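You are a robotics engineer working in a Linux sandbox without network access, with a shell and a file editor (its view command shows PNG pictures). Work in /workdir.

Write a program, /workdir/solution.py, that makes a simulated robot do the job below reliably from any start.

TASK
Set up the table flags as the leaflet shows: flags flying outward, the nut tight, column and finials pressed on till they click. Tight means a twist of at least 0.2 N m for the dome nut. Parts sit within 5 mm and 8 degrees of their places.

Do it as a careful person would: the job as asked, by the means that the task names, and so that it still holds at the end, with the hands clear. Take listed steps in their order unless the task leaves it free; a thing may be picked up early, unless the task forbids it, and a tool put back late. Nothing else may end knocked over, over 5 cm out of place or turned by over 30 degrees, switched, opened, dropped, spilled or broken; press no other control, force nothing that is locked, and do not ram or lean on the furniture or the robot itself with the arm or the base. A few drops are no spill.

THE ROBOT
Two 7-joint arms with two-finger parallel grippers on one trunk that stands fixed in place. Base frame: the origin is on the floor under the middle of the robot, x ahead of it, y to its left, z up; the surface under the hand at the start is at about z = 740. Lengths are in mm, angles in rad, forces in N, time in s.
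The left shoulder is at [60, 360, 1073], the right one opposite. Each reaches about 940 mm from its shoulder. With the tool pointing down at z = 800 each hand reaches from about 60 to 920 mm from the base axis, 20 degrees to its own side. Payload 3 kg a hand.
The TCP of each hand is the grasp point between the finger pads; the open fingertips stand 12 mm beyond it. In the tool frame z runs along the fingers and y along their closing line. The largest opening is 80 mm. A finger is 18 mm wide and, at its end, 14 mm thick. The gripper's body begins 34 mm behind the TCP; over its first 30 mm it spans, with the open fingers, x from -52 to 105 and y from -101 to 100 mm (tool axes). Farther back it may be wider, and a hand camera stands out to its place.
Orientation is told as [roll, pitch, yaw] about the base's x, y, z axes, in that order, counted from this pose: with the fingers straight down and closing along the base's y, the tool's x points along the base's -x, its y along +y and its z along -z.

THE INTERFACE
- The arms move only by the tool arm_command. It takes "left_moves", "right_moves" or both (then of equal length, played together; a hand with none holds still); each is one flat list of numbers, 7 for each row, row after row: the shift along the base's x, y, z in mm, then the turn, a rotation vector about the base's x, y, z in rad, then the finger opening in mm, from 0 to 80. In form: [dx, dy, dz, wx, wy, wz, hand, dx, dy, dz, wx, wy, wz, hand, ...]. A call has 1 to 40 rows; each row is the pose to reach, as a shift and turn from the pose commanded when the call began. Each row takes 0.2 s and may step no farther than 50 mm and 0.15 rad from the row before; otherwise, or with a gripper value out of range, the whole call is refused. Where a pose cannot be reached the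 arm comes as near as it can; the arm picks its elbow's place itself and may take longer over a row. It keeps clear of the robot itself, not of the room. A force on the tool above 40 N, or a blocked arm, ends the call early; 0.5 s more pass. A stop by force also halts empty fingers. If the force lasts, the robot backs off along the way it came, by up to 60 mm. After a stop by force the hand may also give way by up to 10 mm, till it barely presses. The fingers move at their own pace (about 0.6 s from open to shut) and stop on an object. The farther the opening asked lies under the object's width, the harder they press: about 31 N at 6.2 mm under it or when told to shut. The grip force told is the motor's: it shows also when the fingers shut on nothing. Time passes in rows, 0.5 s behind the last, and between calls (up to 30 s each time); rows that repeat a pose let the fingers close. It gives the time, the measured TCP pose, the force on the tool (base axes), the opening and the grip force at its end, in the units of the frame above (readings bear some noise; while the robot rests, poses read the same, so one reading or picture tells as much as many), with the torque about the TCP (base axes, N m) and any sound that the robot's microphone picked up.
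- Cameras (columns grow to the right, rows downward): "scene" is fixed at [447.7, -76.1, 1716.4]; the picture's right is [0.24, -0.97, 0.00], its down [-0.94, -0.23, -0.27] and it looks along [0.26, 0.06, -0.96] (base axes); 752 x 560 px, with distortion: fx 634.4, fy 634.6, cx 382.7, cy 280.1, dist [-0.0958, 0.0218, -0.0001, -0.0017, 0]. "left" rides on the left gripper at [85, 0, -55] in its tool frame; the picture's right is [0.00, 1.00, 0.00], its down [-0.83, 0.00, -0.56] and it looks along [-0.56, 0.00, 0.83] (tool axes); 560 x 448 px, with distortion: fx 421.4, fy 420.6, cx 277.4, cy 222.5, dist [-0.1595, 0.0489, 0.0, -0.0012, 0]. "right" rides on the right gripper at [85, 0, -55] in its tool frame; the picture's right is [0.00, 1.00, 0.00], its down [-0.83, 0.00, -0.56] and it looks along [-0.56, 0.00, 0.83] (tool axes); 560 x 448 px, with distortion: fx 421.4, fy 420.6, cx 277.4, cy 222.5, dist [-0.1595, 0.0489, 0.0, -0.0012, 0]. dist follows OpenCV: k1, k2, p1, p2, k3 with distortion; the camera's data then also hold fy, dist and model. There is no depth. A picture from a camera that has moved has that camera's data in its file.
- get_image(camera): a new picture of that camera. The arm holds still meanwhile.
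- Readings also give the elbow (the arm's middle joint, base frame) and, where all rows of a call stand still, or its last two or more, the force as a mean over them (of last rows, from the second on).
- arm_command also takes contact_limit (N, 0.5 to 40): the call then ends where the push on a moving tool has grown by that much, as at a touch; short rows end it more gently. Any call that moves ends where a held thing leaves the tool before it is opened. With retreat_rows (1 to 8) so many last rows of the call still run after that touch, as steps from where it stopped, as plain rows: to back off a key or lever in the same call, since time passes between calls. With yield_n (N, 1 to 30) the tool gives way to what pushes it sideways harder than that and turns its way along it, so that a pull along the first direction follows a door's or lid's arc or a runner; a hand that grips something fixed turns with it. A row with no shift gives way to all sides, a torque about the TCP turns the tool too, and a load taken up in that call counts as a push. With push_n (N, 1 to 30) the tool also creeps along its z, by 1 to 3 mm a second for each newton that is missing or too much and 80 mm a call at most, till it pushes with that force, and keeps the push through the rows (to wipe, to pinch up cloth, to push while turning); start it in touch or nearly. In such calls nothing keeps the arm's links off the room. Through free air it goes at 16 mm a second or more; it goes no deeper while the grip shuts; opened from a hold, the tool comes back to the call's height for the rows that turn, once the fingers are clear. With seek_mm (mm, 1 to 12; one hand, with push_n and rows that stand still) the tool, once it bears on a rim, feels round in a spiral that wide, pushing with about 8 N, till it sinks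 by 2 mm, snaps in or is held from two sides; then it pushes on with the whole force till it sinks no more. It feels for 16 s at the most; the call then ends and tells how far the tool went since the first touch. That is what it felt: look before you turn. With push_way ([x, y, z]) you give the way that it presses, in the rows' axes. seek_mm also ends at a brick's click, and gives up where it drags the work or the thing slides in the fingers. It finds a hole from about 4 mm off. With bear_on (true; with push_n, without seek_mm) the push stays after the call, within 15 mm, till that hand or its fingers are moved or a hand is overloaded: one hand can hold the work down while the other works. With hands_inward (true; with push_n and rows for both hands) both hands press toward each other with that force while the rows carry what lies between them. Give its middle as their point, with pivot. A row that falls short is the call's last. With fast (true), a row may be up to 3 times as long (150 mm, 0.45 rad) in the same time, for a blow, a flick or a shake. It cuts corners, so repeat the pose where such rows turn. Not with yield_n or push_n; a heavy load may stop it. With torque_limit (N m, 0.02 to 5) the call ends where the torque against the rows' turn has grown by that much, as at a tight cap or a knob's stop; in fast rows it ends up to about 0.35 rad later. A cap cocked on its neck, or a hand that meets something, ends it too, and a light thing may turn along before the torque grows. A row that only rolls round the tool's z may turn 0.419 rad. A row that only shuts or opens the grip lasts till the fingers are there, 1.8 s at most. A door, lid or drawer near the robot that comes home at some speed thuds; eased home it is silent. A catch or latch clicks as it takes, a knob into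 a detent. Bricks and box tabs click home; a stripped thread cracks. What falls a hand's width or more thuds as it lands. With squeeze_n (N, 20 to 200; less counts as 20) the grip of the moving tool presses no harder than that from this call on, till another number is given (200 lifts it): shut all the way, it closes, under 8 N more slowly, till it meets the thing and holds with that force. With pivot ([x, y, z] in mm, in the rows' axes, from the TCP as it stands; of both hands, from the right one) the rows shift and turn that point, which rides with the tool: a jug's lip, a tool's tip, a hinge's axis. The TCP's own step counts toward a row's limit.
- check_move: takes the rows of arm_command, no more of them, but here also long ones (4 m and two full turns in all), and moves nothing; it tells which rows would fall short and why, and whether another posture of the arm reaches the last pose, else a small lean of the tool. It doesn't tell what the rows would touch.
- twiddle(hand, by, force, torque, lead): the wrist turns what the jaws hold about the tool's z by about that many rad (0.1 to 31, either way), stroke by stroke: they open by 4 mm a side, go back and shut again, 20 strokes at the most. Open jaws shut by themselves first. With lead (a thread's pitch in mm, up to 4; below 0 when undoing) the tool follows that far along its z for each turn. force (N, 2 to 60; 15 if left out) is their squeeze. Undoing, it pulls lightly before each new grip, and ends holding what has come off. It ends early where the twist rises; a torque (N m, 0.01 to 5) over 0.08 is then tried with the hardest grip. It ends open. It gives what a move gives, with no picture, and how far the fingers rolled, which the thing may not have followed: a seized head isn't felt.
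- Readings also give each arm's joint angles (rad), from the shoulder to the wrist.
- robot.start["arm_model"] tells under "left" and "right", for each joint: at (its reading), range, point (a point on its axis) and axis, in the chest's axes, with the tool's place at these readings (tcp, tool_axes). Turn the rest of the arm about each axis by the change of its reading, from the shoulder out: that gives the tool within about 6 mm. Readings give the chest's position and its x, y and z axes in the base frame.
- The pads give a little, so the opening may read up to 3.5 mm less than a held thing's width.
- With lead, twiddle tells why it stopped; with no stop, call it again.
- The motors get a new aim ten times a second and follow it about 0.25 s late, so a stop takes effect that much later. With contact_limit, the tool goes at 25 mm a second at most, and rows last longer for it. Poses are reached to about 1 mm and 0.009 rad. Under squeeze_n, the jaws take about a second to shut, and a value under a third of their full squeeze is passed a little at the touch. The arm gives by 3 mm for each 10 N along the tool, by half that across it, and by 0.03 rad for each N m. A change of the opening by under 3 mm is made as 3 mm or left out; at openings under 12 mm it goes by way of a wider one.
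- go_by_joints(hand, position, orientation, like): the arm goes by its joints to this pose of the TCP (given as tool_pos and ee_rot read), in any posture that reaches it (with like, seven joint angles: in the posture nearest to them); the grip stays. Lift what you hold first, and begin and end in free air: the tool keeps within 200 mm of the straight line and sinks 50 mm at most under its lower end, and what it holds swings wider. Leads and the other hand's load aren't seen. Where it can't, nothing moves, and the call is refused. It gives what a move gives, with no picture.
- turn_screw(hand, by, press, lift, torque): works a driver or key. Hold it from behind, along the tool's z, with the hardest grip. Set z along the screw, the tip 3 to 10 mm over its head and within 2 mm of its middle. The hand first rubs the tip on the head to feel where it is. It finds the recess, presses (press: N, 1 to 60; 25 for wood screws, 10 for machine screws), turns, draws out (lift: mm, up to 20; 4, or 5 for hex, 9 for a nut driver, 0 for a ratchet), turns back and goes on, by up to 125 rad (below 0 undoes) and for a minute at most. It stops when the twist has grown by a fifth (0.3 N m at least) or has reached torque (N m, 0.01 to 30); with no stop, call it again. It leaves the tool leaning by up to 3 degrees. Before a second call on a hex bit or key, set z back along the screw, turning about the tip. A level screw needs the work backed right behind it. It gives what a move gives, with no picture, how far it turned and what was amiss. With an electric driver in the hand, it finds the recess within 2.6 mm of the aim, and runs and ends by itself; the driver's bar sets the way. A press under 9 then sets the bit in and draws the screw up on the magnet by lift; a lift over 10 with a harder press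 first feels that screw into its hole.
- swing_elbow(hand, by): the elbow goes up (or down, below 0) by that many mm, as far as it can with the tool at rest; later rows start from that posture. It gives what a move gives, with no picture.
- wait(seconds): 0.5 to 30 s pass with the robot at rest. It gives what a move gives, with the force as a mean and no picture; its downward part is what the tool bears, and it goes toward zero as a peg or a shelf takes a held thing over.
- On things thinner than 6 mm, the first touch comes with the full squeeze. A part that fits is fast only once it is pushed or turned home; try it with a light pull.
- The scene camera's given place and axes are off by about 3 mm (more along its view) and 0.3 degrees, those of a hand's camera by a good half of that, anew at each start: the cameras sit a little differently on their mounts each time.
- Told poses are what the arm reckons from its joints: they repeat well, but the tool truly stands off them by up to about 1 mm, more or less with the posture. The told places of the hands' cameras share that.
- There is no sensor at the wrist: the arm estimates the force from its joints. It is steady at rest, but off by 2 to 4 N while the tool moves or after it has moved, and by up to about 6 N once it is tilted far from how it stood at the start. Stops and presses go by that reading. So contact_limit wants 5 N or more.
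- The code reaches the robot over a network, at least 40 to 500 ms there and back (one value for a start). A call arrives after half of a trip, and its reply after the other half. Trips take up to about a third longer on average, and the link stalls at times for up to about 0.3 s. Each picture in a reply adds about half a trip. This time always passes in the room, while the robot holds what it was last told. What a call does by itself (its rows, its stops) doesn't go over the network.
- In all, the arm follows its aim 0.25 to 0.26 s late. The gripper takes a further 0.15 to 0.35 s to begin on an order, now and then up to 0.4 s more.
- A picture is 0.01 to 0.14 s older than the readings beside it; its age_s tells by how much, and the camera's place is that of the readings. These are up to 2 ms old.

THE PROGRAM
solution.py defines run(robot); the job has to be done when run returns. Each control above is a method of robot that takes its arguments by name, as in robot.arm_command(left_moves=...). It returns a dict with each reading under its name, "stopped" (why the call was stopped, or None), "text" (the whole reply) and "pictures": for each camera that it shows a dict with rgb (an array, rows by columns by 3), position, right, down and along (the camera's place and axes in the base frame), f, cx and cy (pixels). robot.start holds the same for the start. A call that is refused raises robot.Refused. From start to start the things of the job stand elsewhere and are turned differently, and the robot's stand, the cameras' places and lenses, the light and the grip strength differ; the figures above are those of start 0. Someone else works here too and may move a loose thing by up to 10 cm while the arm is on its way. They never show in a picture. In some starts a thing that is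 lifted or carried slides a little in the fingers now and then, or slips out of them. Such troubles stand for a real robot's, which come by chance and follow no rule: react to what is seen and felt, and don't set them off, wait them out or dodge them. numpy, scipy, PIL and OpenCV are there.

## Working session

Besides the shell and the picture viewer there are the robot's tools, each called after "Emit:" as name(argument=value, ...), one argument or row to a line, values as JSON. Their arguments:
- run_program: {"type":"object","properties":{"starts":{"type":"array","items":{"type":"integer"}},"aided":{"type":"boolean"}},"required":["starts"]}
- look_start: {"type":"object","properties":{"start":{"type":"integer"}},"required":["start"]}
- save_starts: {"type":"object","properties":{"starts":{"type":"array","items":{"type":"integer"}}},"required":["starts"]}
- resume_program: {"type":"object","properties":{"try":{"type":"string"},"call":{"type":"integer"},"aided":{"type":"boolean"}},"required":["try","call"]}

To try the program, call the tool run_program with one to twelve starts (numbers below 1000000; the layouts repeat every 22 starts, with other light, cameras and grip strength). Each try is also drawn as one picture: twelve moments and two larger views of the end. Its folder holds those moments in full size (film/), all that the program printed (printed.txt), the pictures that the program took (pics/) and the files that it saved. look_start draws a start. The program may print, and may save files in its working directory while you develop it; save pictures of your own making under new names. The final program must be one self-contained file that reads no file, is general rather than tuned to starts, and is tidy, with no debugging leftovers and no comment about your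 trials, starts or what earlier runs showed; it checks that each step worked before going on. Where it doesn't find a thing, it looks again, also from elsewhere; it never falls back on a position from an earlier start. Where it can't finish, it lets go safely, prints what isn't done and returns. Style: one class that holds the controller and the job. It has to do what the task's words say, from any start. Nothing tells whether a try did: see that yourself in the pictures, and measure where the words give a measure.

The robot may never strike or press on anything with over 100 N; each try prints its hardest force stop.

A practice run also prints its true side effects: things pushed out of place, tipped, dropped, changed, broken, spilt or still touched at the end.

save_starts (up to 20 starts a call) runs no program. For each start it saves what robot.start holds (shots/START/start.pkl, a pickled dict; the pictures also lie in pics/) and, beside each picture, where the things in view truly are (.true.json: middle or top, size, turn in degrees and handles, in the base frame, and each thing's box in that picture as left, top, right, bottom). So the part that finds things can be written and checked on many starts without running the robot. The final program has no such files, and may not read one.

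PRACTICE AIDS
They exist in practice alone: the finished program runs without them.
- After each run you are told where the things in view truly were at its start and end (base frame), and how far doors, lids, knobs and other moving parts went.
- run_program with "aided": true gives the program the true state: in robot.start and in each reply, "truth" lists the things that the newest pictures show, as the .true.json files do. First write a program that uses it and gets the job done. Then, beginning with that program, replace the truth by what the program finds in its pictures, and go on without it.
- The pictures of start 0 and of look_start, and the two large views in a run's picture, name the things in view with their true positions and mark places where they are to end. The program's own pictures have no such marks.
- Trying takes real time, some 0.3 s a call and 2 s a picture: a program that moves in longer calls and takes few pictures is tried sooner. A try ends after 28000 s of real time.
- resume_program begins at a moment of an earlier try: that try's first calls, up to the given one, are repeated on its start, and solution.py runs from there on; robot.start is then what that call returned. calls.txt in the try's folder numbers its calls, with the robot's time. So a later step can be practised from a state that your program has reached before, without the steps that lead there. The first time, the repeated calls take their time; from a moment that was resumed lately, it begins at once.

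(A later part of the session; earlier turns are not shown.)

```bash
cd /workdir && wc -l src/*.py && cat src/a_head.py src/b_shapes.py
```

```text
   192 src/a_head.py
   130 src/b_shapes.py
   310 src/c_vision.py
   313 src/d_room.py
   111 src/e_move.py
   244 src/f_look.py
   573 src/g_job.py
  1873 total
"""Sets up the table flag stand as its leaflet shows.

Lengths are in mm, angles in degrees unless a name says otherwise, and poses are 4x4 matrices
in the robot's base frame. Things are found by fitting their shapes to the edges in pictures.
"""
from collections import Counter
from contextlib import contextmanager
from functools import partial
from itertools import product
from types import SimpleNamespace as Record

import cv2
import numpy as np
from numpy.linalg import inv, norm
from scipy.spatial import KDTree
from scipy.spatial.distance import cdist
from scipy.spatial.transform import Rotation

TABLE = 740.0
HANDS = ("left", "right")
SIDE = {"left": 1, "right": -1}
OTHER = {"left": "right", "right": "left"}
UP = np.array([0.0, 0.0, 1.0])
SAME = np.eye(4)


def shift(x=0.0, y=0.0, z=0.0):
    pose = np.eye(4)
    pose[:3, 3] = x, y, z
    return pose


def turn(x=0.0, y=0.0, z=0.0):
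    """The turn by a rotation vector."""
    return motion([0, 0, 0, x, y, z])


def motion(six):
    """Poses from rows of a shift and a rotation vector."""
    six = np.asarray(six, float)
    pose = np.tile(SAME, six.shape[:-1] + (1, 1))
    pose[..., :3, :3] = Rotation.from_rotvec(six[..., 3:], degrees=True).as_matrix()
    pose[..., :3, 3] = six[..., :3]
    return pose


def rotation_vector(pose):
    return Rotation.from_matrix(pose[..., :3, :3]).as_rotvec(degrees=True)


def carry(pose, points):
    """The points as moved by a pose, or by each of a stack of poses."""
    if pose.ndim == 3:
        return points @ pose[:, :3, :3].transpose(0, 2, 1) + pose[:, None, :3, 3]
    return np.asarray(points, float) @ pose[:3, :3].T + pose[:3, 3]


def first(items):
    return items[0]


def best_of(found):
    """The best of some scores and poses."""
    return max(found, key=first, default=(0, None))


def heading(vector):
    return np.degrees(np.arctan2(vector[1], vector[0]))


def wrap(angle):
    return (angle + 180) % 360 - 180


def unit(vectors):
    return vectors / np.maximum(norm(vectors, axis=-1, keepdims=True), 1e-9)


def spread(points, count):
    """So many of the points, far apart."""
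    chosen, gaps = [], norm(points - points.mean(0), axis=1)
    for _ in range(int(count)):
        chosen.append(points[gaps.argmax()])
        gaps = np.minimum(gaps, norm(points - chosen[-1], axis=1))
    return np.array(chosen)


def grid(**spans):
    """All small motions with the named coordinates within (reach, step)."""
    axes = []
    for name in ("x", "y", "z", "rx", "ry", "rz"):
        reach, step = spans.get(name, (0, 1))
        axes.append(np.arange(-round(reach / step), round(reach / step) + 1) * float(step))
    return np.stack(np.meshgrid(*axes, indexing="ij"), -1).reshape(-1, 6)


# The hand: the tool pointing down, the camera's mount, and the straight edges of an open pad.
DOWN = turn(y=180)
MOUNT = shift(85, 0, -55) @ turn(y=-34.216) @ turn(z=90)
PAD_EDGES = np.array([[[9, 42, 9.39], [9, 48, 9.55]], [[9, 49.28, 8.5], [9, 49.36, -4]],
                      [[7, 48.34, -5.5], [-7, 48.33, -5.5]], [[-9, 47.5, -5.32], [-9, 42, -5.16]]])

# Boxes round the left hand (the right one is its mirror image) and balls round its wrist, in the tool's frame.
HAND_BOXES = np.array([[[-22, -104, -60], [22, 104, -34]], [[-32, -104, -100], [32, 104, -60]],
                       [[-52, -16, -66], [-20, 16, -34]], [[66, -18, -88], [112, 18, -40]],
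                       [[20, -18, -100], [90, 18, -60]], [[-35, 0, -150], [35, 92, -100]],
                       [[-20, -85, -126], [20, 0, -100]]], float)
WRIST_BALLS = np.array([[0, 0, z] for z in (-120, -150, -180, -210, -250)], float)
SHOULDER = {h: np.array([60.0, 360 * SIDE[h], 1073]) for h in HANDS}
UPPER_ARM, FOREARM, FOREARM_CRANK, WRIST_BACK, WRIST_ASIDE = 326.6, 392.8, 12.1, 207, 88
PARK = {h: shift(380, 360 * SIDE[h], 1090) @ DOWN for h in HANDS}
UNWIND = {h: shift(232) @ PARK[h] for h in HANDS}  # where the upper arm stands upright
UNWOUND = np.array([0, 0, 0, 2.02, 0, 1.12, 0])  # the joint angles there, in rad
SURVEY = ((510, 300, 10, 0), (510, 70, 10, 0), (790, 70, -27, 180), (790, 270, -27, 180))  # x, y, lean, yaw

# Pictures: the mix of channels in which edges are sought, the slope of a faint edge, and how a loose thing may move.
TONES = np.array([[0.33, 0.34, 0.33], [0.9, 0, -0.9], [0.5, -1, 0.5]], np.float32).T
FAINT = 0.3
ON_TABLE = (20, 20, 0.001, 0.001, 0.001, 20)

# The kit: where parts sit on the base, whose front is its -y side, and on the holders.
STEPS = ("column", "yoke", "nut", "left pole", "right pole", "left flag", "right flag", "left finial", "right finial",
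         "sign")
BASE_SEATS = {"column": shift(0, 12, 18), "yoke": shift(0, 12, 63), "nut": shift(0, 12, 75), "sign": shift(0, -34, 18)}
POLE_SEAT = shift(44.8, 0, 5.6) @ turn(y=12)  # on the yoke
COLLAR_TOP, POLE_SHOULDER = 100.0, 178.0
HOLDER_SOCKET = {h: shift(45 * SIDE[h], 48, 12) for h in HANDS}
HOLDER_PIN = {h: shift(50 * SIDE[h], -5, 12) @ turn(z=90 + 90 * SIDE[h]) for h in HANDS}
HOLDER_SLOT = shift(0, -52, 12)
PERIOD = {"column": 90, "yoke": 180, "sign": 180, "nut": 1, "finial": 1, "pole": 1}

# How each kind of part is held and put in: where it is gripped, the opening on the way to it, how far above its seat
# it can first touch, and under which height it has gone in.
HANDLING = {"base": Record(spot=(0, 12, 26), opening=26),
            "column": Record(spot=(0, 0, 31.5), opening=36, mouth=14, home=7),
            "yoke": Record(spot=(0, 0, 8), opening=36, mouth=21, home=4),
            "nut": Record(spot=(0, 0, 8), opening=41, mouth=9, home=7.5),
            "pole": Record(spot=(0, 0, 160), opening=22, mouth=34, home=15),
            "flag": Record(spot=(0, 0, 60), opening=28, mouth=90, home=15),
            "finial": Record(spot=(0, 0, 9.5), opening=29, mouth=12, home=6),
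            "sign": Record(spot=(0, 0, 35.5), opening=22, mouth=11, home=6)}
OTHER_SPOTS = {"yoke": [(1, shift(-16)), (1, shift(8))], "finial": [(4, shift(z=4.5))], "sign": [(8, shift(-31))]}
TIP_SPOTS = {"column": [(shift(z=40), [0]), (shift(z=55), [0]), (shift(z=64.5), range(0, 90, 15))],
             "nut": [(shift(z=13), [0])],
             "yoke": [(POLE_SEAT @ shift(z=27), range(0, 360, 20))], "finial": [(shift(z=19), [0])]}
TRIALS = ((0, 0), (1.3, 0), (-1.3, 0), (0, 1.3), (0, -1.3), (0, 0), (2.7, 0), (-2.7, 0), (4.4, 0), (-4.4, 0),
          (1.5, 1.5), (-1.5, -1.5), (6.3, 0), (-6.3, 0))  # along and across the pads

# Fallen parts: the turns about x and z in which they come to rest, the flat one first; where they are gripped from the
# side, how far the fingertips reach past that spot, and the shifts of the spot that do for moving them about.
RESTS = {"column": [(90, 0), (0, 0)], "yoke": [(93, 0), (45, 0), (0, 0)], "nut": [(90, 0), (126, 0), (0, 0)],
         "finial": [(91, 0), (0, 0)], "pole": [(roll, 0) for roll in (92, 88, 99, 81, 108, 72)],
         "flag": [*product((90, -90), (-2, -20, 20)), *product((0, 30, -30, 55, -55), [0])],
         "sign": [(roll, 0) for roll in (90, 108, 72, 45, 0)]}
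LEANS = [(roll, 0) for roll in (22, 45, 67, 108, 153, 180)]
ACROSS, FACES = turn(y=-90), [turn(z=180) @ turn(x=a) for a in (90, -90)]
LYING = {"column": Record(spots=[shift(z=9) @ ACROSS], reach=7, opening=36, shifts=(-12, 15, 38)),
         "yoke": Record(spots=[POLE_SEAT @ shift(z=18) @ turn(z=a) @ ACROSS for a in (90, -90)], reach=6.5, opening=33,
                        shifts=(16,)),
         "nut": Record(spots=[shift(z=-4) @ ACROSS], reach=8, opening=38, shifts=(10, 20)),
         "pole": Record(spots=[shift(z=94) @ ACROSS], reach=5.3, opening=25, shifts=(-75, -50, -25, 25, 50, 75)),
         "flag": Record(spots=[shift(70, 0, 37.5) @ face for face in FACES], reach=3, opening=80, shifts=(-25, 35, 70)),
         "finial": Record(spots=[shift(z=-4) @ ACROSS], reach=5.5, opening=25, shifts=(12, 24)),
         "sign": Record(spots=[turn(z=a) @ shift(36, 0, 18) @ face for a in (0, 180) for face in FACES], reach=2.7,
                        opening=48, shifts=(36, 72))}
THREAD, TWIST = 2190, 0.3  # the nut's turn from the top of its thread down, and the N m that it is tightened with
BRUSH = -3  # the least gap to plan with, as the arm is a little slimmer than its boxes and balls
LOW = TABLE + 64  # the tool stays under this height with the base


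class Mishap(Exception):
    """A step went wrong, and the table has to be looked at again."""


class FlagStandJob:
    """The controller of the two arms and the job that they do."""

    def __init__(self, robot):
        self.robot = robot
        self.opening = {h: 80.0 for h in HANDS}
        self.offset = {h: np.zeros(3) for h in HANDS}  # from told tool places to those of the cameras
        self.mount = {h: MOUNT for h in HANDS}
        self.held = {h: None for h in HANDS}
        self.tool, self.table_colour = {}, {}
        self.things = self.make_things()
        self.corner = None  # of the table, at the front right
        self.site = None  # where the base is to stand
        self.giver = None  # the hand that holds a part out to the other, with the points that it takes up
        self.turned, self.tight = 0, False  # the nut
        self.sweeps = 0
        self.reading, self.heard, self.idle = None, "", 0.0
        self.note(robot.start)
    # ------------------------------------------------------------------ shapes

    @staticmethod
    def solid(rings, pose=SAME, colour=None):
        """A convex solid through a stack of rings of points, with its faces and edges."""
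        rings = carry(pose, rings)
        levels, n = rings.shape[:2]
        corners = rings.reshape(-1, 3)
        sides = list(product(range(levels - 1), range(n)))
        quads = [(k * n + i, k * n + (i + 1) % n, (k + 1) * n + (i + 1) % n, (k + 1) * n + i) for k, i in sides]
        quads += [tuple(k * n + j * n // 4 + n // 8 for j in range(4)) for k in (0, levels - 1)]
        quads = corners[np.array(quads)]
        normals = unit(np.cross(quads[:, 2] - quads[:, 0], quads[:, 3] - quads[:, 1]))
        normals *= np.sign(((quads[:, 0] - corners.mean(0)) * normals).sum(1))[:, None]
        edges = [(k * n + i, (k + 1) * n + i, k * n + i, k * n + (i - 1) % n) for k, i in sides]
        edges += [(k * n + i, k * n + (i + 1) % n, (k - 1) * n + i if k else len(sides),
                   k * n + i if k < levels - 1 else len(sides) + 1) for k, i in product(range(levels), range(n))]
        edges = np.array(edges)
        return Record(corners=corners, quads=quads, normals=normals, levels=(normals * quads[:, 0]).sum(1),
                      edges=edges, sharp=(normals[edges[:, 2]] * normals[edges[:, 3]]).sum(1) < 0.8,
                      middle=corners.mean(0), radius=norm(corners - corners.mean(0), axis=1).max(), colour=colour)

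    def block(self, levels, pose=SAME, colour=None):
        """A stack of rectangles, each given as (z, half length, half width)."""
        return self.solid([[(a, b, z), (-a, b, z), (-a, -b, z), (a, -b, z)] for z, a, b in levels], pose, colour)

    def lathe(self, levels, pose=SAME, colour=None):
        """A stack of circles, each given as (z, radius)."""
        a = np.radians(np.arange(0, 360, 15))
        return self.solid([np.c_[r * np.cos(a), r * np.sin(a), np.full(len(a), z)] for z, r in levels], pose, colour)

    def plate(self, levels, x, y, colour):
        """A stack of rectangles with round corners about (x, y) and its mirror images, each given as (z, radius)."""
        a = np.radians(np.concatenate([np.linspace(0, 90, 6) + 90 * k for k in range(4)]))
        centres = np.repeat([(x, y, 0), (-x, y, 0), (-x, -y, 0), (x, -y, 0)], 6, 0)
        return self.solid([centres + np.c_[r * np.cos(a), r * np.sin(a), np.full(len(a), z)] for z, r in levels],
                          colour=colour)

    @staticmethod
    def skin(solid, gap):
        """Points spread over a solid's surface."""
        points = [solid.corners]
        for a, b, c, d in solid.quads:
            u = np.linspace(0, 1, int(norm(b - a) / gap) + 2)[:, None, None]
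            v = np.linspace(0, 1, int(norm(d - a) / gap) + 2)[None, :, None]
            points.append(((a + u * (b - a)) * (1 - v) + (d + u * (c - d)) * v).reshape(-1, 3))
        points = np.concatenate(points)
        return points[np.unique(np.round(points / (0.6 * gap)), axis=0, return_index=True)[1]]

    def make_things(self):
        block, lathe = self.block, self.lathe
        socket = [turn(z=a) @ shift(44, 0, 1.7) @ turn(y=12) for a in (0, 180)]
        shapes = {
            "base": [self.plate([(0, 8), (16.6, 8), (17.6, 7.6), (18, 6.6)], 77, 42, "grey"),
                     block([(0, 5, 5), (12.4, 5, 5), (14, 3.7, 3.7)], BASE_SEATS["column"])]
                    + [block([(0, 44.9, 1.9), (7, 44.9, 1.9), (10.5, 44.9, 0.9)], BASE_SEATS["sign"] @ shift(y=y), "gold")
                       for y in (-5.4, 5.4)]
                    + [block([(0, 1.9, 3.5), (7, 1.9, 3.5), (10.5, 0.9, 3.5)], BASE_SEATS["sign"] @ shift(x))
                       for x in (-42.8, 42.8)],
            "column": [block([(0, 9.8, 9.8), (44.6, 9.8, 9.8)]),
                       block([(44.6, 5, 5), (53.9, 5, 5), (55.8, 3.5, 3.5)], colour="silver"),
                       lathe([(55.8, 2.9), (64.5, 2.9), (66, 2)], colour="silver")],
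            "yoke": [block([(0, 37.7, 10), (11.5, 37.7, 10)], colour="gold"), block([(11, 5.2, 5.2), (11.55, 5.2, 5.2)])]
                    + [lathe([(0, 8.4), (37.6, 8.4)], pose, "gold") for pose in socket],
            "nut": [lathe([(0, 13.1), (11.7, 13.1)]), lathe([(11.7, 13.1), (18, 8.5), (19.6, 1)], colour="silver")],
            "sign": [block([(0, 40, 3), (36, 40, 3)], colour="pale")],
            "leaflet": [block([(0, 210, 96.5), (265, 210, 1)])]}
        for hand, colour in zip(HANDS, ("blue", "red")):
            shapes[hand + " finial"] = [lathe([(0, 6.9), (12.4, 6.9), (14.5, 4.5)], colour="gold"),
                                        lathe([(14.5, 4.5), (19.3, 6.7), (31.3, 0.8)], colour="gold")]
            shapes[hand + " pole"] = [lathe([(88, 6.5), (COLLAR_TOP, 6.5)], colour="gold"),
                                      lathe([(0, 3), (POLE_SHOULDER, 3)], colour="silver"),
                                      lathe([(POLE_SHOULDER, 2), (189.6, 2)])]
            shapes[hand + " flag"] = [lathe([(0, 6), (75, 6)], colour=colour),
                                      block([(0, 55, 1.5), (75, 55, 1.5)], shift(61), colour)]
            shapes[hand + " holder"] = [block([(0, 75, 70), (12, 75, 70)], colour="beech"),
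                                        lathe([(0, 9), (24, 9)], HOLDER_SOCKET[hand]),
                                        lathe([(0, 2.5), (35, 2.5)], HOLDER_PIN[hand])]
        shapes["left holder"] += [block([(0, 30, 2.5), (10, 30, 2.5)], HOLDER_SLOT @ shift(y=y)) for y in (-6, 6)]
        shapes["nut"][0].sharp[:24:2] = True  # its knurl
        things = {}
        for name, solids in shapes.items():
            skins = [self.skin(s, np.clip(s.radius / 12, 3, 14)) for s in solids]
            points = np.concatenate([self.skin(s, np.clip(s.radius / 9, 6, 18)) for s in solids])
            middle = (points.min(0) + points.max(0)) / 2
            boxes = np.array([(s.corners.min(0), s.corners.max(0)) for s in solids])
            marks = [(s.colour, s.middle + (0.85 if s.radius > 50 else 0.6) * (spread(skin, 4 + s.radius // 8) - s.middle))
                     for s, skin in zip(solids, skins) if s.colour]
            kind = name.split()[-1]
            things[name] = Record(name=name, kind=kind, solids=solids, boxes=boxes, points=points, marks=marks,
                                  middle=middle, radius=norm(points - middle, axis=1).max(), period=PERIOD.get(kind, 360),
                                  enough={"column": 0.13, "nut": 0.13, "pole": 0.2}.get(kind, 0.25),
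                                  pose=None, score=0, on=None, grip=None, taken=None, fitted=False, lost_at=None, tries=0, moves=0)
        things["leaflet"].marks = [("pale", grid(x=(200, 40))[:, :3] + [0, -92, 12])]
        things["sign"].marks = [(colour, grid(x=(32, 8))[:, :3] + z * UP)
                                for colour, z in (("blue", 4.5), ("pale", 13), ("pale", 32))]
        return things

    @staticmethod
    def hidden(solids, points, eye):
        """Which of the points the solids hide from the eye."""
        result = np.zeros(len(points), bool)
        rays = unit(points - eye)
        for solid in solids:
            near = ~result & (norm(np.cross(rays, solid.middle - eye), axis=1) < solid.radius)
            if near.any():
                a = points[near] @ solid.normals.T - solid.levels + 0.04
                b = eye @ solid.normals.T - solid.levels + 0.04
                t = a / np.where(a == b, 1e-9, a - b)
                result[near] = ~((a > 0) & (b > 0)).any(1) & (np.where(a > 0, t, 0).max(1) < np.where(b > 0, t, 1).min(1))
        return result

    def outline(self, solids, eye, gap):
        """Points on the edges that show from the eye, with their directions and weights."""
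        starts, spans = [], []
        for solid in solids:
            front = solid.normals @ eye > solid.levels
            one, other = front[solid.edges[:, 2]], front[solid.edges[:, 3]]
            edges = solid.edges[(one != other) | (solid.sharp & one)]
            starts.append(solid.corners[edges[:, 0]])
            spans.append(solid.corners[edges[:, 1]] - starts[-1])
        starts, spans = np.concatenate(starts), np.concatenate(spans)
        seen = norm(np.cross(spans, unit(starts - eye)), axis=1) / gap
        counts = np.maximum(1, np.round(seen)).astype(int)
        edge = np.repeat(np.arange(len(counts)), counts)
        along = (np.arange(len(edge)) - (np.cumsum(counts) - counts)[edge] + 0.5) / counts[edge]
        points = starts[edge] + spans[edge] * along[:, None]
        keep = ~self.hidden(solids, points, eye)
        return points[keep], unit(spans)[edge][keep], (seen / counts)[edge][keep]
```

```bash
cd /workdir && cat src/f_look.py
```

```text
    # ------------------------------------------------------------------ keeping track

    def riders(self, thing):
        """The thing and all that stands on it."""
        return [thing] + [rider for t in self.known() if t.on is thing for rider in self.riders(t)]

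    def move_to(self, thing, pose):
        """Notes a new pose of a thing, and so of all that stands on it."""
        if thing.pose is not None:
            for rider in self.riders(thing)[1:]:
                rider.pose = pose @ inv(thing.pose) @ rider.pose
        thing.pose = pose

    def lose(self, thing, how):
        """Notes that a thing has to be looked for anew, and returns the mishap."""
        if self.holding(thing):
            self.held[self.holding(thing)] = thing.grip = None
        thing.lost_at, thing.moves = thing.pose, 0
        if thing.kind != "base":
            thing.pose, thing.on, thing.fitted = None, None, False
        return Mishap(f"the {thing.name} {how}")

    def seat(self, thing):
        """The part that a thing is put on, and its pose there."""
        hand, base = thing.name.split()[0], self.things["base"]
        if thing.kind == "pole":
            yoke = self.things["yoke"]
            flip = 180 * (yoke.pose[:3, 0] @ base.pose[:3, 0] * SIDE[hand] > 0)
            return yoke, yoke.pose @ turn(z=flip) @ POLE_SEAT
        if thing.kind in ("flag", "finial"):
            pole = self.things[hand + " pole"]
            outward = heading(-SIDE[hand] * base.pose[:3, 0] @ pole.pose[:3, :3])
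            return pole, pole.pose @ turn(z=outward) @ shift(z=COLLAR_TOP if thing.kind == "flag" else POLE_SHOULDER)
        return base, base.pose @ BASE_SEATS[thing.kind]

    def storage(self, thing):
        """The pose of a pole, a flag or the sign in the holder that it comes in."""
        hand = "left" if thing.kind == "sign" else thing.name.split()[0]
        places = {"pole": HOLDER_SOCKET[hand], "flag": HOLDER_PIN[hand], "sign": HOLDER_SLOT}
        return self.things[hand + " holder"].pose @ places[thing.kind]

    def due(self):
        """The part that is to be fitted next, or None."""
        return next((self.things[name] for name in STEPS if not self.things[name].fitted), None)

    def settle(self, thing, views, pose):
        """The score and the corrected pose of a thing that should be about there."""
        if thing.kind == "pole" and pose[2, 2] > 0.9:
            frame, near, freedom = pose @ shift(z=15), grid(rx=(4, 0.2), ry=(4, 0.2)), (0.7, 0.7, 0.001, 3, 3, 0.001)
        elif thing.kind == "flag" and pose[2, 2] > 0.9:
            frame, near, freedom = pose, grid(x=(4, 1), y=(4, 1), rz=(20, 1)), ON_TABLE
        else:
            frame, freedom = shift(*carry(pose, thing.middle)), ON_TABLE
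            swing = 0 if thing.period == 1 and pose[2, 2] > 0.9 else min(8, 200 / thing.radius)
            near = grid(x=(5, 0.7), y=(5, 0.7), rz=(swing, swing / 4 or 1))
        start = self.best_nearby(thing, pose, views, frame, near)[1] @ inv(pose)
        parts = [(thing, start @ pose)] + [(t, start @ pose @ inv(thing.pose) @ t.pose) for t in self.known()
                                           if t.on is thing and t.kind in ("column", "yoke")]
        pose = self.fit(parts, views, start @ frame, freedom) @ start @ pose
        return self.judge(thing, pose, views), pose

    def accept(self, thing, score, pose):
        """Notes the pose of a thing if its score is good enough, and tells whether it is."""
        thing.score = score
        if score > thing.enough:
            self.move_to(thing, pose)
            if self.holding(thing):
                thing.grip = inv(self.tool[self.holding(thing)]) @ pose
        return score > thing.enough

    def refresh(self, thing, views):
        """Corrects the pose of a thing, and tells whether the views show it."""
        return self.accept(thing, *self.settle(thing, views, thing.pose))

    def refit_grip(self, hand, thing, views):
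        """Measures how the held thing sits in the fingers, and tells whether it has slid."""
        tool, grasp = self.tool[hand], inv(thing.taken)
        views = [Record(**{**vars(view), "tool": tool, "pose": tool @ self.mount[hand]}) for view in views]
        firm = tool @ thing.taken
        frame = firm @ shift(*carry(grasp, [0, 0, 5.5])) @ turn(z=heading(grasp[:, 1]) - 90)
        swivel = 8 if thing.kind == "flag" else 0.01
        sag = np.clip(carry(inv(frame) @ firm, thing.middle)[0], -16, 16)
        sunk = frame @ shift(z=-8) @ turn(y=sag) @ inv(frame) @ firm
        score, slid = self.hunt(thing, sunk, views, frame, (0.8, 0.1, 10, 0.2, 10 + abs(sag) / 2, swivel), 3)
        firm = self.best_nearby(thing, firm, views, frame, grid(rz=(swivel, 0.3)))[1]
        firm = self.fit([(thing, firm)], views, frame, (0.3, 0.2, 0.3, 0.5, 0.5, 0.3)) @ firm
        thing.score = self.judge(thing, firm, views)
        has_slid = score > thing.score + 0.1
        thing.grip = inv(tool) @ (slid if has_slid else firm)
        if has_slid:
            thing.taken, thing.score = thing.grip, score
        self.set_tool(hand, tool)
        return has_slid

    def sweep(self):
        """Views of the whole table from both hands, each time from somewhat different places."""
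        views = []
        nearer, aside = ((0, 0), (40, -60), (0, 70))[self.sweeps % 3]
        self.sweeps += 1
        for hand in HANDS:
            taken = []
            for x, y, lean, yaw in SURVEY:
                place = shift(x + np.sign(lean) * nearer, (y + aside) * SIDE[hand], 1090)
                self.travel(hand, place @ turn(y=lean) @ turn(z=yaw) @ DOWN)
                self.set_fingers(hand, 80)
                taken.append(self.photograph(hand))
            if hand not in self.table_colour:
                self.calibrate(hand, taken)
            views += taken
        return views

    def level_camera(self, hand, views):
        """Finds the camera's tilt about the pads from how its views disagree about the base and the holders."""
        def landing(view, mount, point):
            """Where a point seen in the view comes to lie, at its height, with another mount."""
            eye = view.tool @ mount
            ray = carry(eye @ inv(view.pose), point) - eye[:3, 3]
            return (eye[:3, 3] + ray * (point[2] - eye[2, 3]) / ray[2])[:2]

        views, axes = [view for view in views if view.hand == hand], MOUNT[:3, :2]
        mounts = [self.mount[hand]] + [turn(*axis) @ self.mount[hand] for axis in axes.T]
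        rows = [np.c_[np.zeros(2), np.eye(2)]]
        for thing in (self.things[name] for name in ("base", "left holder", "right holder")):
            found = [(view, *self.settle(thing, [view], thing.pose)) for view in views
                     if self.lookup(view.open, self.project(view, carry(thing.pose, thing.points))).mean() > 0.6]
            places = np.array([[landing(view, mount, carry(pose, [0, 0, 14])) for mount in mounts]
                               for view, score, pose in found if score > 0.4])
            if len(places):
                rows += [place.T for place in places - places.mean(0)]
        rows = np.concatenate(rows)
        tilt = np.linalg.lstsq(rows[:, 1:] - rows[:, :1], -rows[:, 0], rcond=None)[0]
        self.mount[hand] = turn(*axes @ tilt) @ self.mount[hand]
        for view in views:
            view.pose = view.tool @ self.mount[hand]

    def views_of(self, point, distance, but=()):
        """Up to two views of a point, each from another side, by the hand that holds something if there is one."""
        options, views = [], []
        for hand in [hand for hand in HANDS if self.held[hand]] or HANDS:
            load = self.held[hand]
            points = self.obstacles([load])
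            for yaw, lean, farther in product(range(0, 360, 30), (-15, 0, 15, 30), (0, 60, 120)):
                tool = turn(z=yaw) @ turn(y=lean) @ DOWN
                tool = shift(*point - carry(tool @ MOUNT, (distance + farther) * np.array([0, -0.12, 1]))) @ tool
                cost = self.strain(hand, tool) + abs(lean) / 20 + farther / 15
                if cost < np.inf and self.clearance(hand, tool, 80, points, load and (load.boxes, load.grip)) > 15 \
                        and self.in_sight(Record(hand=hand, tool=tool, pose=tool @ MOUNT), point[None], [load, *but])[0]:
                    options.append((cost, hand, yaw, tool))
        while options and len(views) < 2:
            _, hand, yaw, tool = min(options, key=first)
            self.travel(hand, tool)
            if not self.held[hand]:
                self.set_fingers(hand, 80)
            views.append(self.photograph(hand))
            options = [option for option in options if option[1] == hand and abs(wrap(option[2] - yaw)) >= 90]
        return views

    def locate(self, thing, views):
        """Finds a thing anywhere in the views, standing as it came, and tells whether it did."""
        hand = thing.name.split()[0]
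        guesses, found = [] if thing.pose is None else [thing.pose], []
        if thing.kind in ("pole", "sign"):
            guesses.append(self.storage(thing))
        elif thing.kind == "leaflet":
            found = self.search(thing, views, around=shift(1200) @ turn(z=-90), reach=500, swing=35)
        elif thing.kind == "flag":
            found = self.search(thing, views, shift(z=12))
        elif thing.kind != "holder":
            found = self.search(thing, views)
        elif thing.pose is None:
            pin = self.things[hand + " flag"].pose
            guesses.append(self.best_nearby(thing, pin @ inv(HOLDER_PIN[hand]), views, pin, grid(rz=(30, 1)))[1])
        else:
            found = self.search(thing, views, around=thing.pose, reach=130, swing=30)
        return self.accept(thing, *best_of(found + [self.settle(thing, views, pose) for pose in guesses]))

    def find_again(self, thing, views):
        """Finds a lost part, on its seat or wherever and however it lies, and tells whether it did."""
        seated = self.settle(thing, views, self.seat(thing)[1]) if thing is self.due() else (0, None)
        found = self.search_fallen(thing, views, around=thing.lost_at, reach=200)
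        if thing.kind in ("pole", "flag", "sign"):
            found.append(self.settle(thing, views, self.storage(thing)))
        if best_of(found + [seated])[0] < 1.5 * thing.enough:
            found += self.search_fallen(thing, views)
        score, pose = best_of(found)
        if seated[0] > max(score, 1.5 * thing.enough):
            thing.on, thing.fitted = self.seat(thing)[0], True
            return self.accept(thing, *seated)
        if pose is not None and pose[2, 2] < 0.99:
            thing.pose = pose
            views = views + self.views_of(carry(pose, thing.middle), 120 + thing.radius, [thing])
            thing.pose = None
            score, pose = best_of(self.search_fallen(thing, views, LEANS if thing.kind in TIP_SPOTS else (),
                                                     around=pose @ shift(*thing.middle), reach=thing.radius))
        if score and thing.period == 1:
            pose = pose @ turn(z=heading(pose[2]))
        return self.accept(thing, 1.3 * score, pose)

    def refresh_stand(self, views):
        """Corrects the poses of the fitted parts, from the bottom up."""
        for thing in (self.things[name] for name in STEPS):
            if thing.fitted:
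                thing.pose = self.seat(thing)[1]
                if thing.kind not in ("column", "nut"):
                    self.refresh(thing, views)

    def look_at_stand(self):
        """Looks at the base from close by, and corrects its pose and those of the parts on it."""
        base = self.things["base"]
        top = max(carry(t.pose, t.points)[:, 2].max() for t in self.riders(base)) - TABLE
        views = self.views_of(carry(base.pose, 0.45 * top * UP), 200 + 0.5 * top, self.riders(base))
        if not self.locate(base, views):
            raise self.lose(base, "is not to be seen")
        self.refresh_stand(views)

    def locate_all(self, kinds, views):
        """Locates the loose things of these kinds; parts that have gone are noted as lost."""
        for kind, thing in product(kinds, self.things.values()):
            if thing.kind != kind or thing.fitted or (kind in RESTS and thing.lost_at is not None):
                continue
            was_known = kind in RESTS and thing.pose is not None
            if was_known and self.refresh(thing, views) and thing.score > 1.6 * thing.enough:
                continue
            if was_known:
                self.lose(thing, "is not where it was")
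            elif not self.locate(thing, views) and (thing.pose is None or kind == "base"):
                raise Mishap(f"the {thing.name} is not to be seen")

    def survey(self):
        """Looks over the table and finds everything."""
        views = self.sweep()
        if self.site is None:
            self.measure_table(views)
            self.locate_all(("leaflet", "base", "flag", "holder"), views)
            for hand in HANDS:
                self.level_camera(hand, views)
        self.locate_all(("leaflet", "base"), views)
        self.refresh_stand(views)
        self.locate_all(("holder", "flag", "pole", "sign", "yoke", "finial", "nut", "column"), views)
        for thing in self.things.values():
            if thing.pose is None and not self.find_again(thing, views):
                raise Mishap(f"the {thing.name} is not to be seen")
            thing.lost_at = None
```

```bash
cd /workdir && cat src/g_job.py | head -330
```

```text
    # ------------------------------------------------------------- taking and putting

    def grip(self, thing, plan):
        """Shuts the fingers on a thing as planned, after close looks at it."""
        hand, opening = plan.hand, self.opening_for(thing)
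        if abs(self.joints(hand)[2]) > 1.4:
            self.park(hand)
        self.accept(thing, 1, plan.source)
        above = self.drawn_back(hand, thing.pose @ plan.grasp, thing)
        self.travel(hand, above, opening=opening)
        self.mind_forearm(hand, thing.pose @ plan.grasp)
        views = []
        for back in (20, 0):
            views.append(self.photograph(hand))
            if not self.refresh(thing, views) and not self.giver and not thing.fitted:
                self.glide(hand, above)
                raise self.lose(thing, "is not where it was")
            goal = thing.pose @ plan.grasp @ shift(z=-back)
            if self.feel(hand, goal, 10, 4):
                if norm((self.tool[hand] - goal)[:3, 3]) > 2.5:
                    self.glide(hand, above)
                    raise Mishap(f"the hand touched something on its way to the {thing.name}")
                self.ease_off(hand, -goal[:3, 2], 0)
        self.set_fingers(hand, 0)
        if not 3.5 < self.reading[hand + "_width"] < opening - 3:
            self.let_go(hand, opening, above)
            raise Mishap(f"the fingers missed the {thing.name}")

    def pick(self, thing, plan):
        """Takes a thing as planned, from where it rests or from the other hand."""
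        hand, giver = plan.hand, self.giver
        if self.held[hand] is thing:
            return
        self.grip(thing, plan)
        miss = inv(self.tool[hand]) @ thing.pose @ plan.grasp
        thing.grip = thing.taken = motion([miss[0, 3], 0, miss[2, 3], 0, rotation_vector(miss)[1], 0]) @ inv(plan.grasp)
        self.held[hand], thing.tries = thing, 0
        if giver:
            self.held[giver.hand] = self.giver = None
            try:
                self.set_fingers(giver.hand, LYING[thing.kind].opening)
            finally:
                self.withdraw(giver.hand)
            return
        start = self.tool[hand]
        if self.feel(hand, shift(*self.lift_out(thing) * self.way_up(thing.pose)) @ start, 20, 3):
            self.feel(hand, start, 20, 3)
            self.let_go(hand, self.opening_for(thing), self.drawn_back(hand, start, thing))
            raise Mishap(f"the {thing.name} sticks")

    def let_go(self, hand, opening, away):
        """Opens the fingers and draws the hand away."""
        if self.held[hand]:
            self.held[hand].grip = self.held[hand] = None
        self.set_fingers(hand, opening)
        self.glide(hand, away, 0.6)

    def ease_off(self, hand, axis, idle):
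        """Backs off along the axis till the tool barely presses."""
        excess = self.push(hand, axis) - idle - 2
        if excess > 2:
            self.send(hand, [shift(*0.3 * excess * axis) @ self.tool[hand]])

    def put_down(self, hand, thing, pose, ceiling=1200):
        """Sets the held thing down on the table."""
        self.travel(hand, shift(z=self.lift_out(thing)) @ pose @ inv(thing.grip), ceiling)
        self.mind_forearm(hand, pose @ inv(thing.grip))
        self.feel(hand, shift(z=-8) @ pose @ inv(thing.grip), 10 if thing.kind == "base" else 7, 1.5)
        self.ease_off(hand, UP, 0)
        self.let_go(hand, self.opening_for(thing), self.drawn_back(hand, self.tool[hand], thing))
        thing.pose = pose
        if not self.refresh(thing, [self.photograph(hand)]):
            raise self.lose(thing, "does not rest where it was put")

    def lay_down(self, hand):
        """Lowers the held thing over the table till it touches something, and lets go of it."""
        thing = self.held[hand]
        inward = np.maximum(self.corner + 50 - carry(thing.pose, thing.points)[:, :2].min(0), 0)
        if inward.any() and thing.kind != "base":
            self.travel(hand, shift(*inward) @ self.tool[hand])
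        while self.tool[hand][2, 3] > TABLE and not self.feel(hand, shift(z=-120) @ self.tool[hand], 8, 4):
            continue
        self.ease_off(hand, UP, 0)
        self.let_go(hand, min(self.reading[hand + "_width"] + 16, 80), shift(z=50) @ self.tool[hand])
        raise self.lose(thing, "had to be laid down")

    def plan_aside(self, thing, keep_off=()):
        """A plan to move a part to a free place near the robot, away from the given points too, or None."""
        lies, rest = self.lies(thing), SAME
        if lies:
            roll, pitch = RESTS[thing.kind][0]
            side = 1 if thing.pose[2, 1] > 0 else -1
            rest = turn(x=side * roll) @ turn(z=side * pitch)
            rest = shift(*-carry(rest, thing.middle)[:2], -carry(rest, thing.points)[:, 2].min()) @ rest
        with self.imagining(None if lies else len(STEPS)):
            stand = self.obstacles([thing] * lies)
        spots = grid(x=(105, 15), y=(375, 15), rz=(180 if lies else thing.period // 2, 45)) + [645, 0, TABLE, 0, 0, 0]
        spots = spots[norm(spots[:, :3] - thing.pose[:3, 3], axis=1).argsort()]
        feet = carry(motion(spots), spread(carry(rest, thing.points) * [1, 1, 0], 8))[..., :2]
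        points = np.concatenate([carry(t.pose, t.points) for t in self.known([thing])] + [stand, *keep_off])
        room = np.min([KDTree(points[:, :2]).query(feet)[0], self.inland(feet) - 10,
                       KDTree(points[points[:, 2] > TABLE + 70, :2]).query(feet)[0] - 30], (0, 2))
        makeshift, grasps = None, (self.side_grasps if lies else self.grasps)(thing, rough=True)
        for wanted, nearest in product((45, 30, 15), (30, None)):
            free = spots[room > wanted][:nearest]
            poses = motion(spread(free, 30 if lies else 10 + thing.period // 9)) @ rest if len(free) else []
            while len(poses) and (plan := self.plan(thing, poses, grasps=grasps)):
                with self.imagining(None if lies else STEPS.index(thing.name)):
                    thing.pose = plan.target
                    if (self.plan_offer if lies else self.plan_fitting)(thing):
                        return plan
                makeshift = makeshift or plan
                poses = poses[norm((poses - plan.target)[:, :2, 3], axis=1) > (20 if lies else 120)]
        return makeshift if thing.moves < 2 else None

    def set_aside(self, thing, keep_off=()):
        plan = self.plan_aside(thing, keep_off)
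        if plan is None:
            raise Mishap(f"no hand can move the {thing.name}")
        self.pick(thing, plan)
        self.put_down(plan.hand, thing, plan.target)
        thing.moves += 1

    # ------------------------------------------------------------------ fallen parts

    def offer_pose(self, hand, thing, grasp):
        """Where the tool holds a thing upright for the other hand, if it has this grip on it from the side."""
        points, x = self.obstacles([thing]), self.corner[0] + 55
        below = (np.abs(points[:, 0] - x) < 150) & (np.abs(points[:, 1] - 110 * SIDE[hand]) < 260)
        tool = turn(z=-90 * SIDE[hand] - heading(grasp[:, 2])) @ grasp
        tool[:3, 3] = x, 0, points[below, 2].max(initial=TABLE + 30) + 140
        return tool

    def as_giver(self, hand, tool, width):
        """The hand with points all through it and its wrist, as the other hand has to mind them."""
        boxes = np.r_[self.hand_boxes(hand), self.finger_boxes(width), [[[-90, -90, -280], [90, 90, -150]]]]
        shares = grid(x=(6, 1), y=(6, 1), z=(6, 2))[:, None, :3] / 12 + 0.5
        return Record(hand=hand, points=carry(tool, (boxes[:, 0] + shares * np.ptp(boxes, axis=1)).reshape(-1, 3)))

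    def plan_offer(self, thing):
        """The best plan to take up a thing that lies so that the other hand can take it over, or None."""
        points, plans, best = self.obstacles([thing]), [], (np.inf, None)
        sources = [thing.pose @ spin for spin in self.spins(thing) + [shift(z=75) @ turn(x=180)] * (thing.kind == "flag")]
        for hand, (cost, grasp) in product(HANDS, self.side_grasps(thing)):
            taking, source = self.easiest(hand, thing, sources, grasp, points, self.lift_out(thing), np.inf)
            offer = self.offer_pose(hand, thing, grasp)
            if source is not None and offer[0, 0] < 0.5:
                plans.append(Record(cost=cost + taking, hand=hand, grasp=grasp, source=source, offer=offer))
        for plan in sorted(plans, key=lambda plan: plan.cost):
            if plan.cost < best[0] - 15:
                with self.imagining():
                    self.giver = self.as_giver(plan.hand, plan.offer, LYING[thing.kind].opening - 8)
                    thing.pose = plan.offer @ inv(plan.grasp)
                    passing = self.plan_fitting(thing) if thing.kind not in TIP_SPOTS else \
                        self.plan(thing, [thing.pose], grasps=self.grasps(thing, rough=True))
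                if passing:
                    best = min(best, (plan.cost + passing.cost, plan), key=first)
        return best[1]

    def hold_out(self, thing):
        """Takes up a thing that lies and holds it upright for the other hand, or first lays it where that can be done."""
        plan = self.plan_offer(thing)
        if plan is None or (plan.cost > 12 and not thing.moves and self.plan_aside(thing)):
            self.set_aside(thing)
            return
        self.pick(thing, plan)
        self.travel(plan.hand, self.upright(plan.hand, plan.offer))
        try:
            self.glide(plan.hand, plan.offer, 0.7)
        except Mishap:
            self.glide(plan.hand, self.upright(plan.hand, plan.offer))
            raise
        self.giver = self.as_giver(plan.hand, self.tool[plan.hand], self.reading[plan.hand + "_width"])

    # ------------------------------------------------------------------- the base

    @contextmanager
    def imagining(self, steps=None):
        """Lets poses be changed for a thought, first as if so many steps were done, and then puts them back."""
        poses, held, giver = [(thing, thing.pose) for thing in self.things.values()], self.held, self.giver
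        try:
            if steps is not None:
                self.held, self.giver = dict.fromkeys(HANDS), None
                self.move_to(self.things["base"], self.site)
                for thing in (self.things[name] for name in STEPS[:steps]):
                    thing.pose = self.seat(thing)[1]
            yield
        finally:
            self.held, self.giver = held, giver
            for thing, pose in poses:
                thing.pose = pose

    def small_parts(self):
        return [t for t in self.known() if t.kind in TIP_SPOTS and not t.fitted]

    def plan_fitting(self, thing):
        """The best hand and grip to take a thing to its seat, or None."""
        seat = self.seat(thing)[1]
        ignore = [self.things[name] for name in ("nut", "yoke", "column")] if thing.kind == "sign" else []
        grasps = self.grasps(thing)[:1] if thing.kind == "nut" else None
        if grasps and self.holding(thing) and np.abs((thing.grip @ grasps[0][1] - SAME) * [25, 25, 25, 1])[:3, 2:].max() > 1.5:
            return None
        return self.plan(thing, [seat], lift=HANDLING[thing.kind].mouth + 15, grasps=grasps, ignore=ignore)

    def rehearse(self, site):
        """What it would cost to put up poles, flags and sign with the base at this site."""
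        cost = 0
        with self.imagining():
            for thing in self.small_parts():
                thing.pose = None
            self.things["base"].pose = site
            for thing in (self.things[name] for name in STEPS):
                if thing.pose is not None:
                    plan = self.plan_fitting(thing)
                    if plan is None:
                        return np.inf
                    cost += plan.cost
                thing.pose = self.seat(thing)[1]
        return cost

    def choose_site(self):
        """A pose for the base, facing the robot, at which both arms can do all the steps."""
        base, small = self.things["base"], self.small_parts()
        fixed = self.obstacles([base, *small])
        middle = np.mean([self.things[hand + " holder"].pose[1, 3] for hand in HANDS])
        sites = []
        for x, y, *_, yaw in grid(x=(60, 20), y=(80, 20), rz=(30, 15)):
            site = shift(670 + x, middle + y, TABLE) @ turn(z=yaw - 90)
            nut = carry(site @ BASE_SEATS["nut"], [0, 0, 13.5])
            reach = min(self.strain(hand, shift(*nut) @ DOWN) for hand in HANDS)
            if self.least_gap(base.boxes, site, fixed) > 10 and reach < np.inf \
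                    and norm(fixed[fixed[:, 2] > nut[2] + 25, :2] - nut[:2], axis=1).min() > 122:
                in_way = sum(self.least_gap(base.boxes, site, carry(t.pose, t.points)) < 14 for t in small)
                sites.append((reach + 6 * in_way + abs(x - 20) / 20 + abs(y) / 20 + abs(yaw) / 10, site))
        sites.sort(key=first)
        awkward = [thing for thing in small if self.fetching_cost(thing) > 28]
        best = np.inf, None
        for tried, (cost, site) in enumerate(sites):
            if tried >= (30 if awkward else 10) and best[1] is not None:
                break
            self.site = site
            cost += self.rehearse(site)
            for thing in awkward:
                if cost < best[0]:
                    cost += min(self.fetching_cost(thing), *self.fetching_costs_later(thing), 60)
            best = min(best, (cost, site), key=first)
        if best[1] is None:
            raise Mishap("there is no room for the stand")
        return best[1]

    def base_way(self, site, but=()):
        """A plan to carry the base low over the table to a site and the room it sweeps, or None."""
        base = self.things["base"]
        with self.imagining():
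            for thing in but:
                thing.pose = None
            plans = [self.plan(base, [site], [hand], grasps=[grasp]) for hand in HANDS for grasp in self.grasps(base)]
            for plan in sorted(filter(None, plans), key=lambda plan: plan.cost)[:4]:
                start, goal = (shift(z=self.lift_out(base)) @ pose @ plan.grasp for pose in (base.pose, site))
                path = self.route(plan.hand, start, goal, 10, self.obstacles([base]), (base.boxes, inv(plan.grasp)), LOW)
                if path:
                    ways = [self.way(plan.hand, a, b)[0] for a, b in zip([start] + path, path)]
                    plan.swept = np.concatenate([carry(at(share) @ inv(plan.grasp), base.points[::3])
                                                 for at in ways for share in np.linspace(0, 1, 12)])
                    return plan
        return None

    def place_base(self):
        """Takes the base one stage nearer to its site, or a small part out of its way."""
        base, small = self.things["base"], self.small_parts()
        turned = turn(z=heading(base.pose[:, 0]))
        stops = [self.site] + [shift(x, self.site[1, 3], TABLE) @ turned for x in (710, 670, 630) if x < base.pose[0, 3] - 20]
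        for stop in stops:
            plan = self.base_way(stop)
            if plan:
                self.pick(base, plan)
                self.put_down(plan.hand, base, stop, LOW)
                return
            plan = self.base_way(stop, small)
            if plan:
                nearest = min(small, key=lambda t: cdist(carry(t.pose, t.points[::9])[:, :2], plan.swept[:, :2]).min())
                self.set_aside(nearest, [plan.swept, carry(self.site, base.points)])
                return
        raise Mishap("the base cannot be moved")

    def fetching_cost(self, thing):
        """How hard it is to get hold of a small part where it is now."""
        best, points = np.inf, self.obstacles([thing])
        sources = [thing.pose @ spin for spin in self.spins(thing)]
        for (cost, grasp), hand in product(self.grasps(thing, rough=True), HANDS):
            best = cost + self.easiest(hand, thing, sources, grasp, points, self.lift_out(thing), best - cost)[0]
        return best

    def fetching_costs_later(self, thing):
        """How hard that will be before each of the steps to come, up to the part's own."""
        costs = []
        for steps in range(sum(t.fitted for t in self.known()), STEPS.index(thing.name) + 1):
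            with self.imagining(steps):
                costs.append(self.fetching_cost(thing))
        return costs

    def awkward_part(self):
        """A small part that would be hard to get at in its turn and is best fetched now, or None."""
        for thing in sorted(self.small_parts(), key=lambda t: STEPS.index(t.name)):
            with self.imagining(STEPS.index(thing.name)):
                plan = self.plan_fitting(thing)
            if plan and (plan.cost < 14 or thing.taken is not None):
                continue
            if self.fetching_cost(thing) < min(self.fetching_costs_later(thing)) + 2 and self.plan_aside(thing):
                return thing
        return None

    # ------------------------------------------------------------------ fitting parts

    def line_up(self, hand, thing, spin):
        """Looks at the held thing and its seat from two sides, and returns the seat."""
        height = shift(z=HANDLING[thing.kind].mouth + 14)
        views = []
        for aside in (-34, 34):
            tool = self.seat(thing)[1] @ spin @ height @ inv(thing.grip)
            points, load = self.obstacles([thing]), (thing.boxes, thing.grip)
            free = [pose for pose in (tool @ shift(y=aside), tool @ shift(y=aside / 2))
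                    if self.clearance(hand, pose, self.reading[hand + "_width"], points, load) > 5
                    and self.strain(hand, pose, slack=5) < np.inf]
            self.travel(hand, (free + [tool])[0])
            views.append(self.photograph(hand))
            slid = self.refit_grip(hand, thing, views[-1:])
        self.refit_grip(hand, thing, views[-1:] if slid else views)
        if thing.kind == "nut" and not self.plan_fitting(thing):
```

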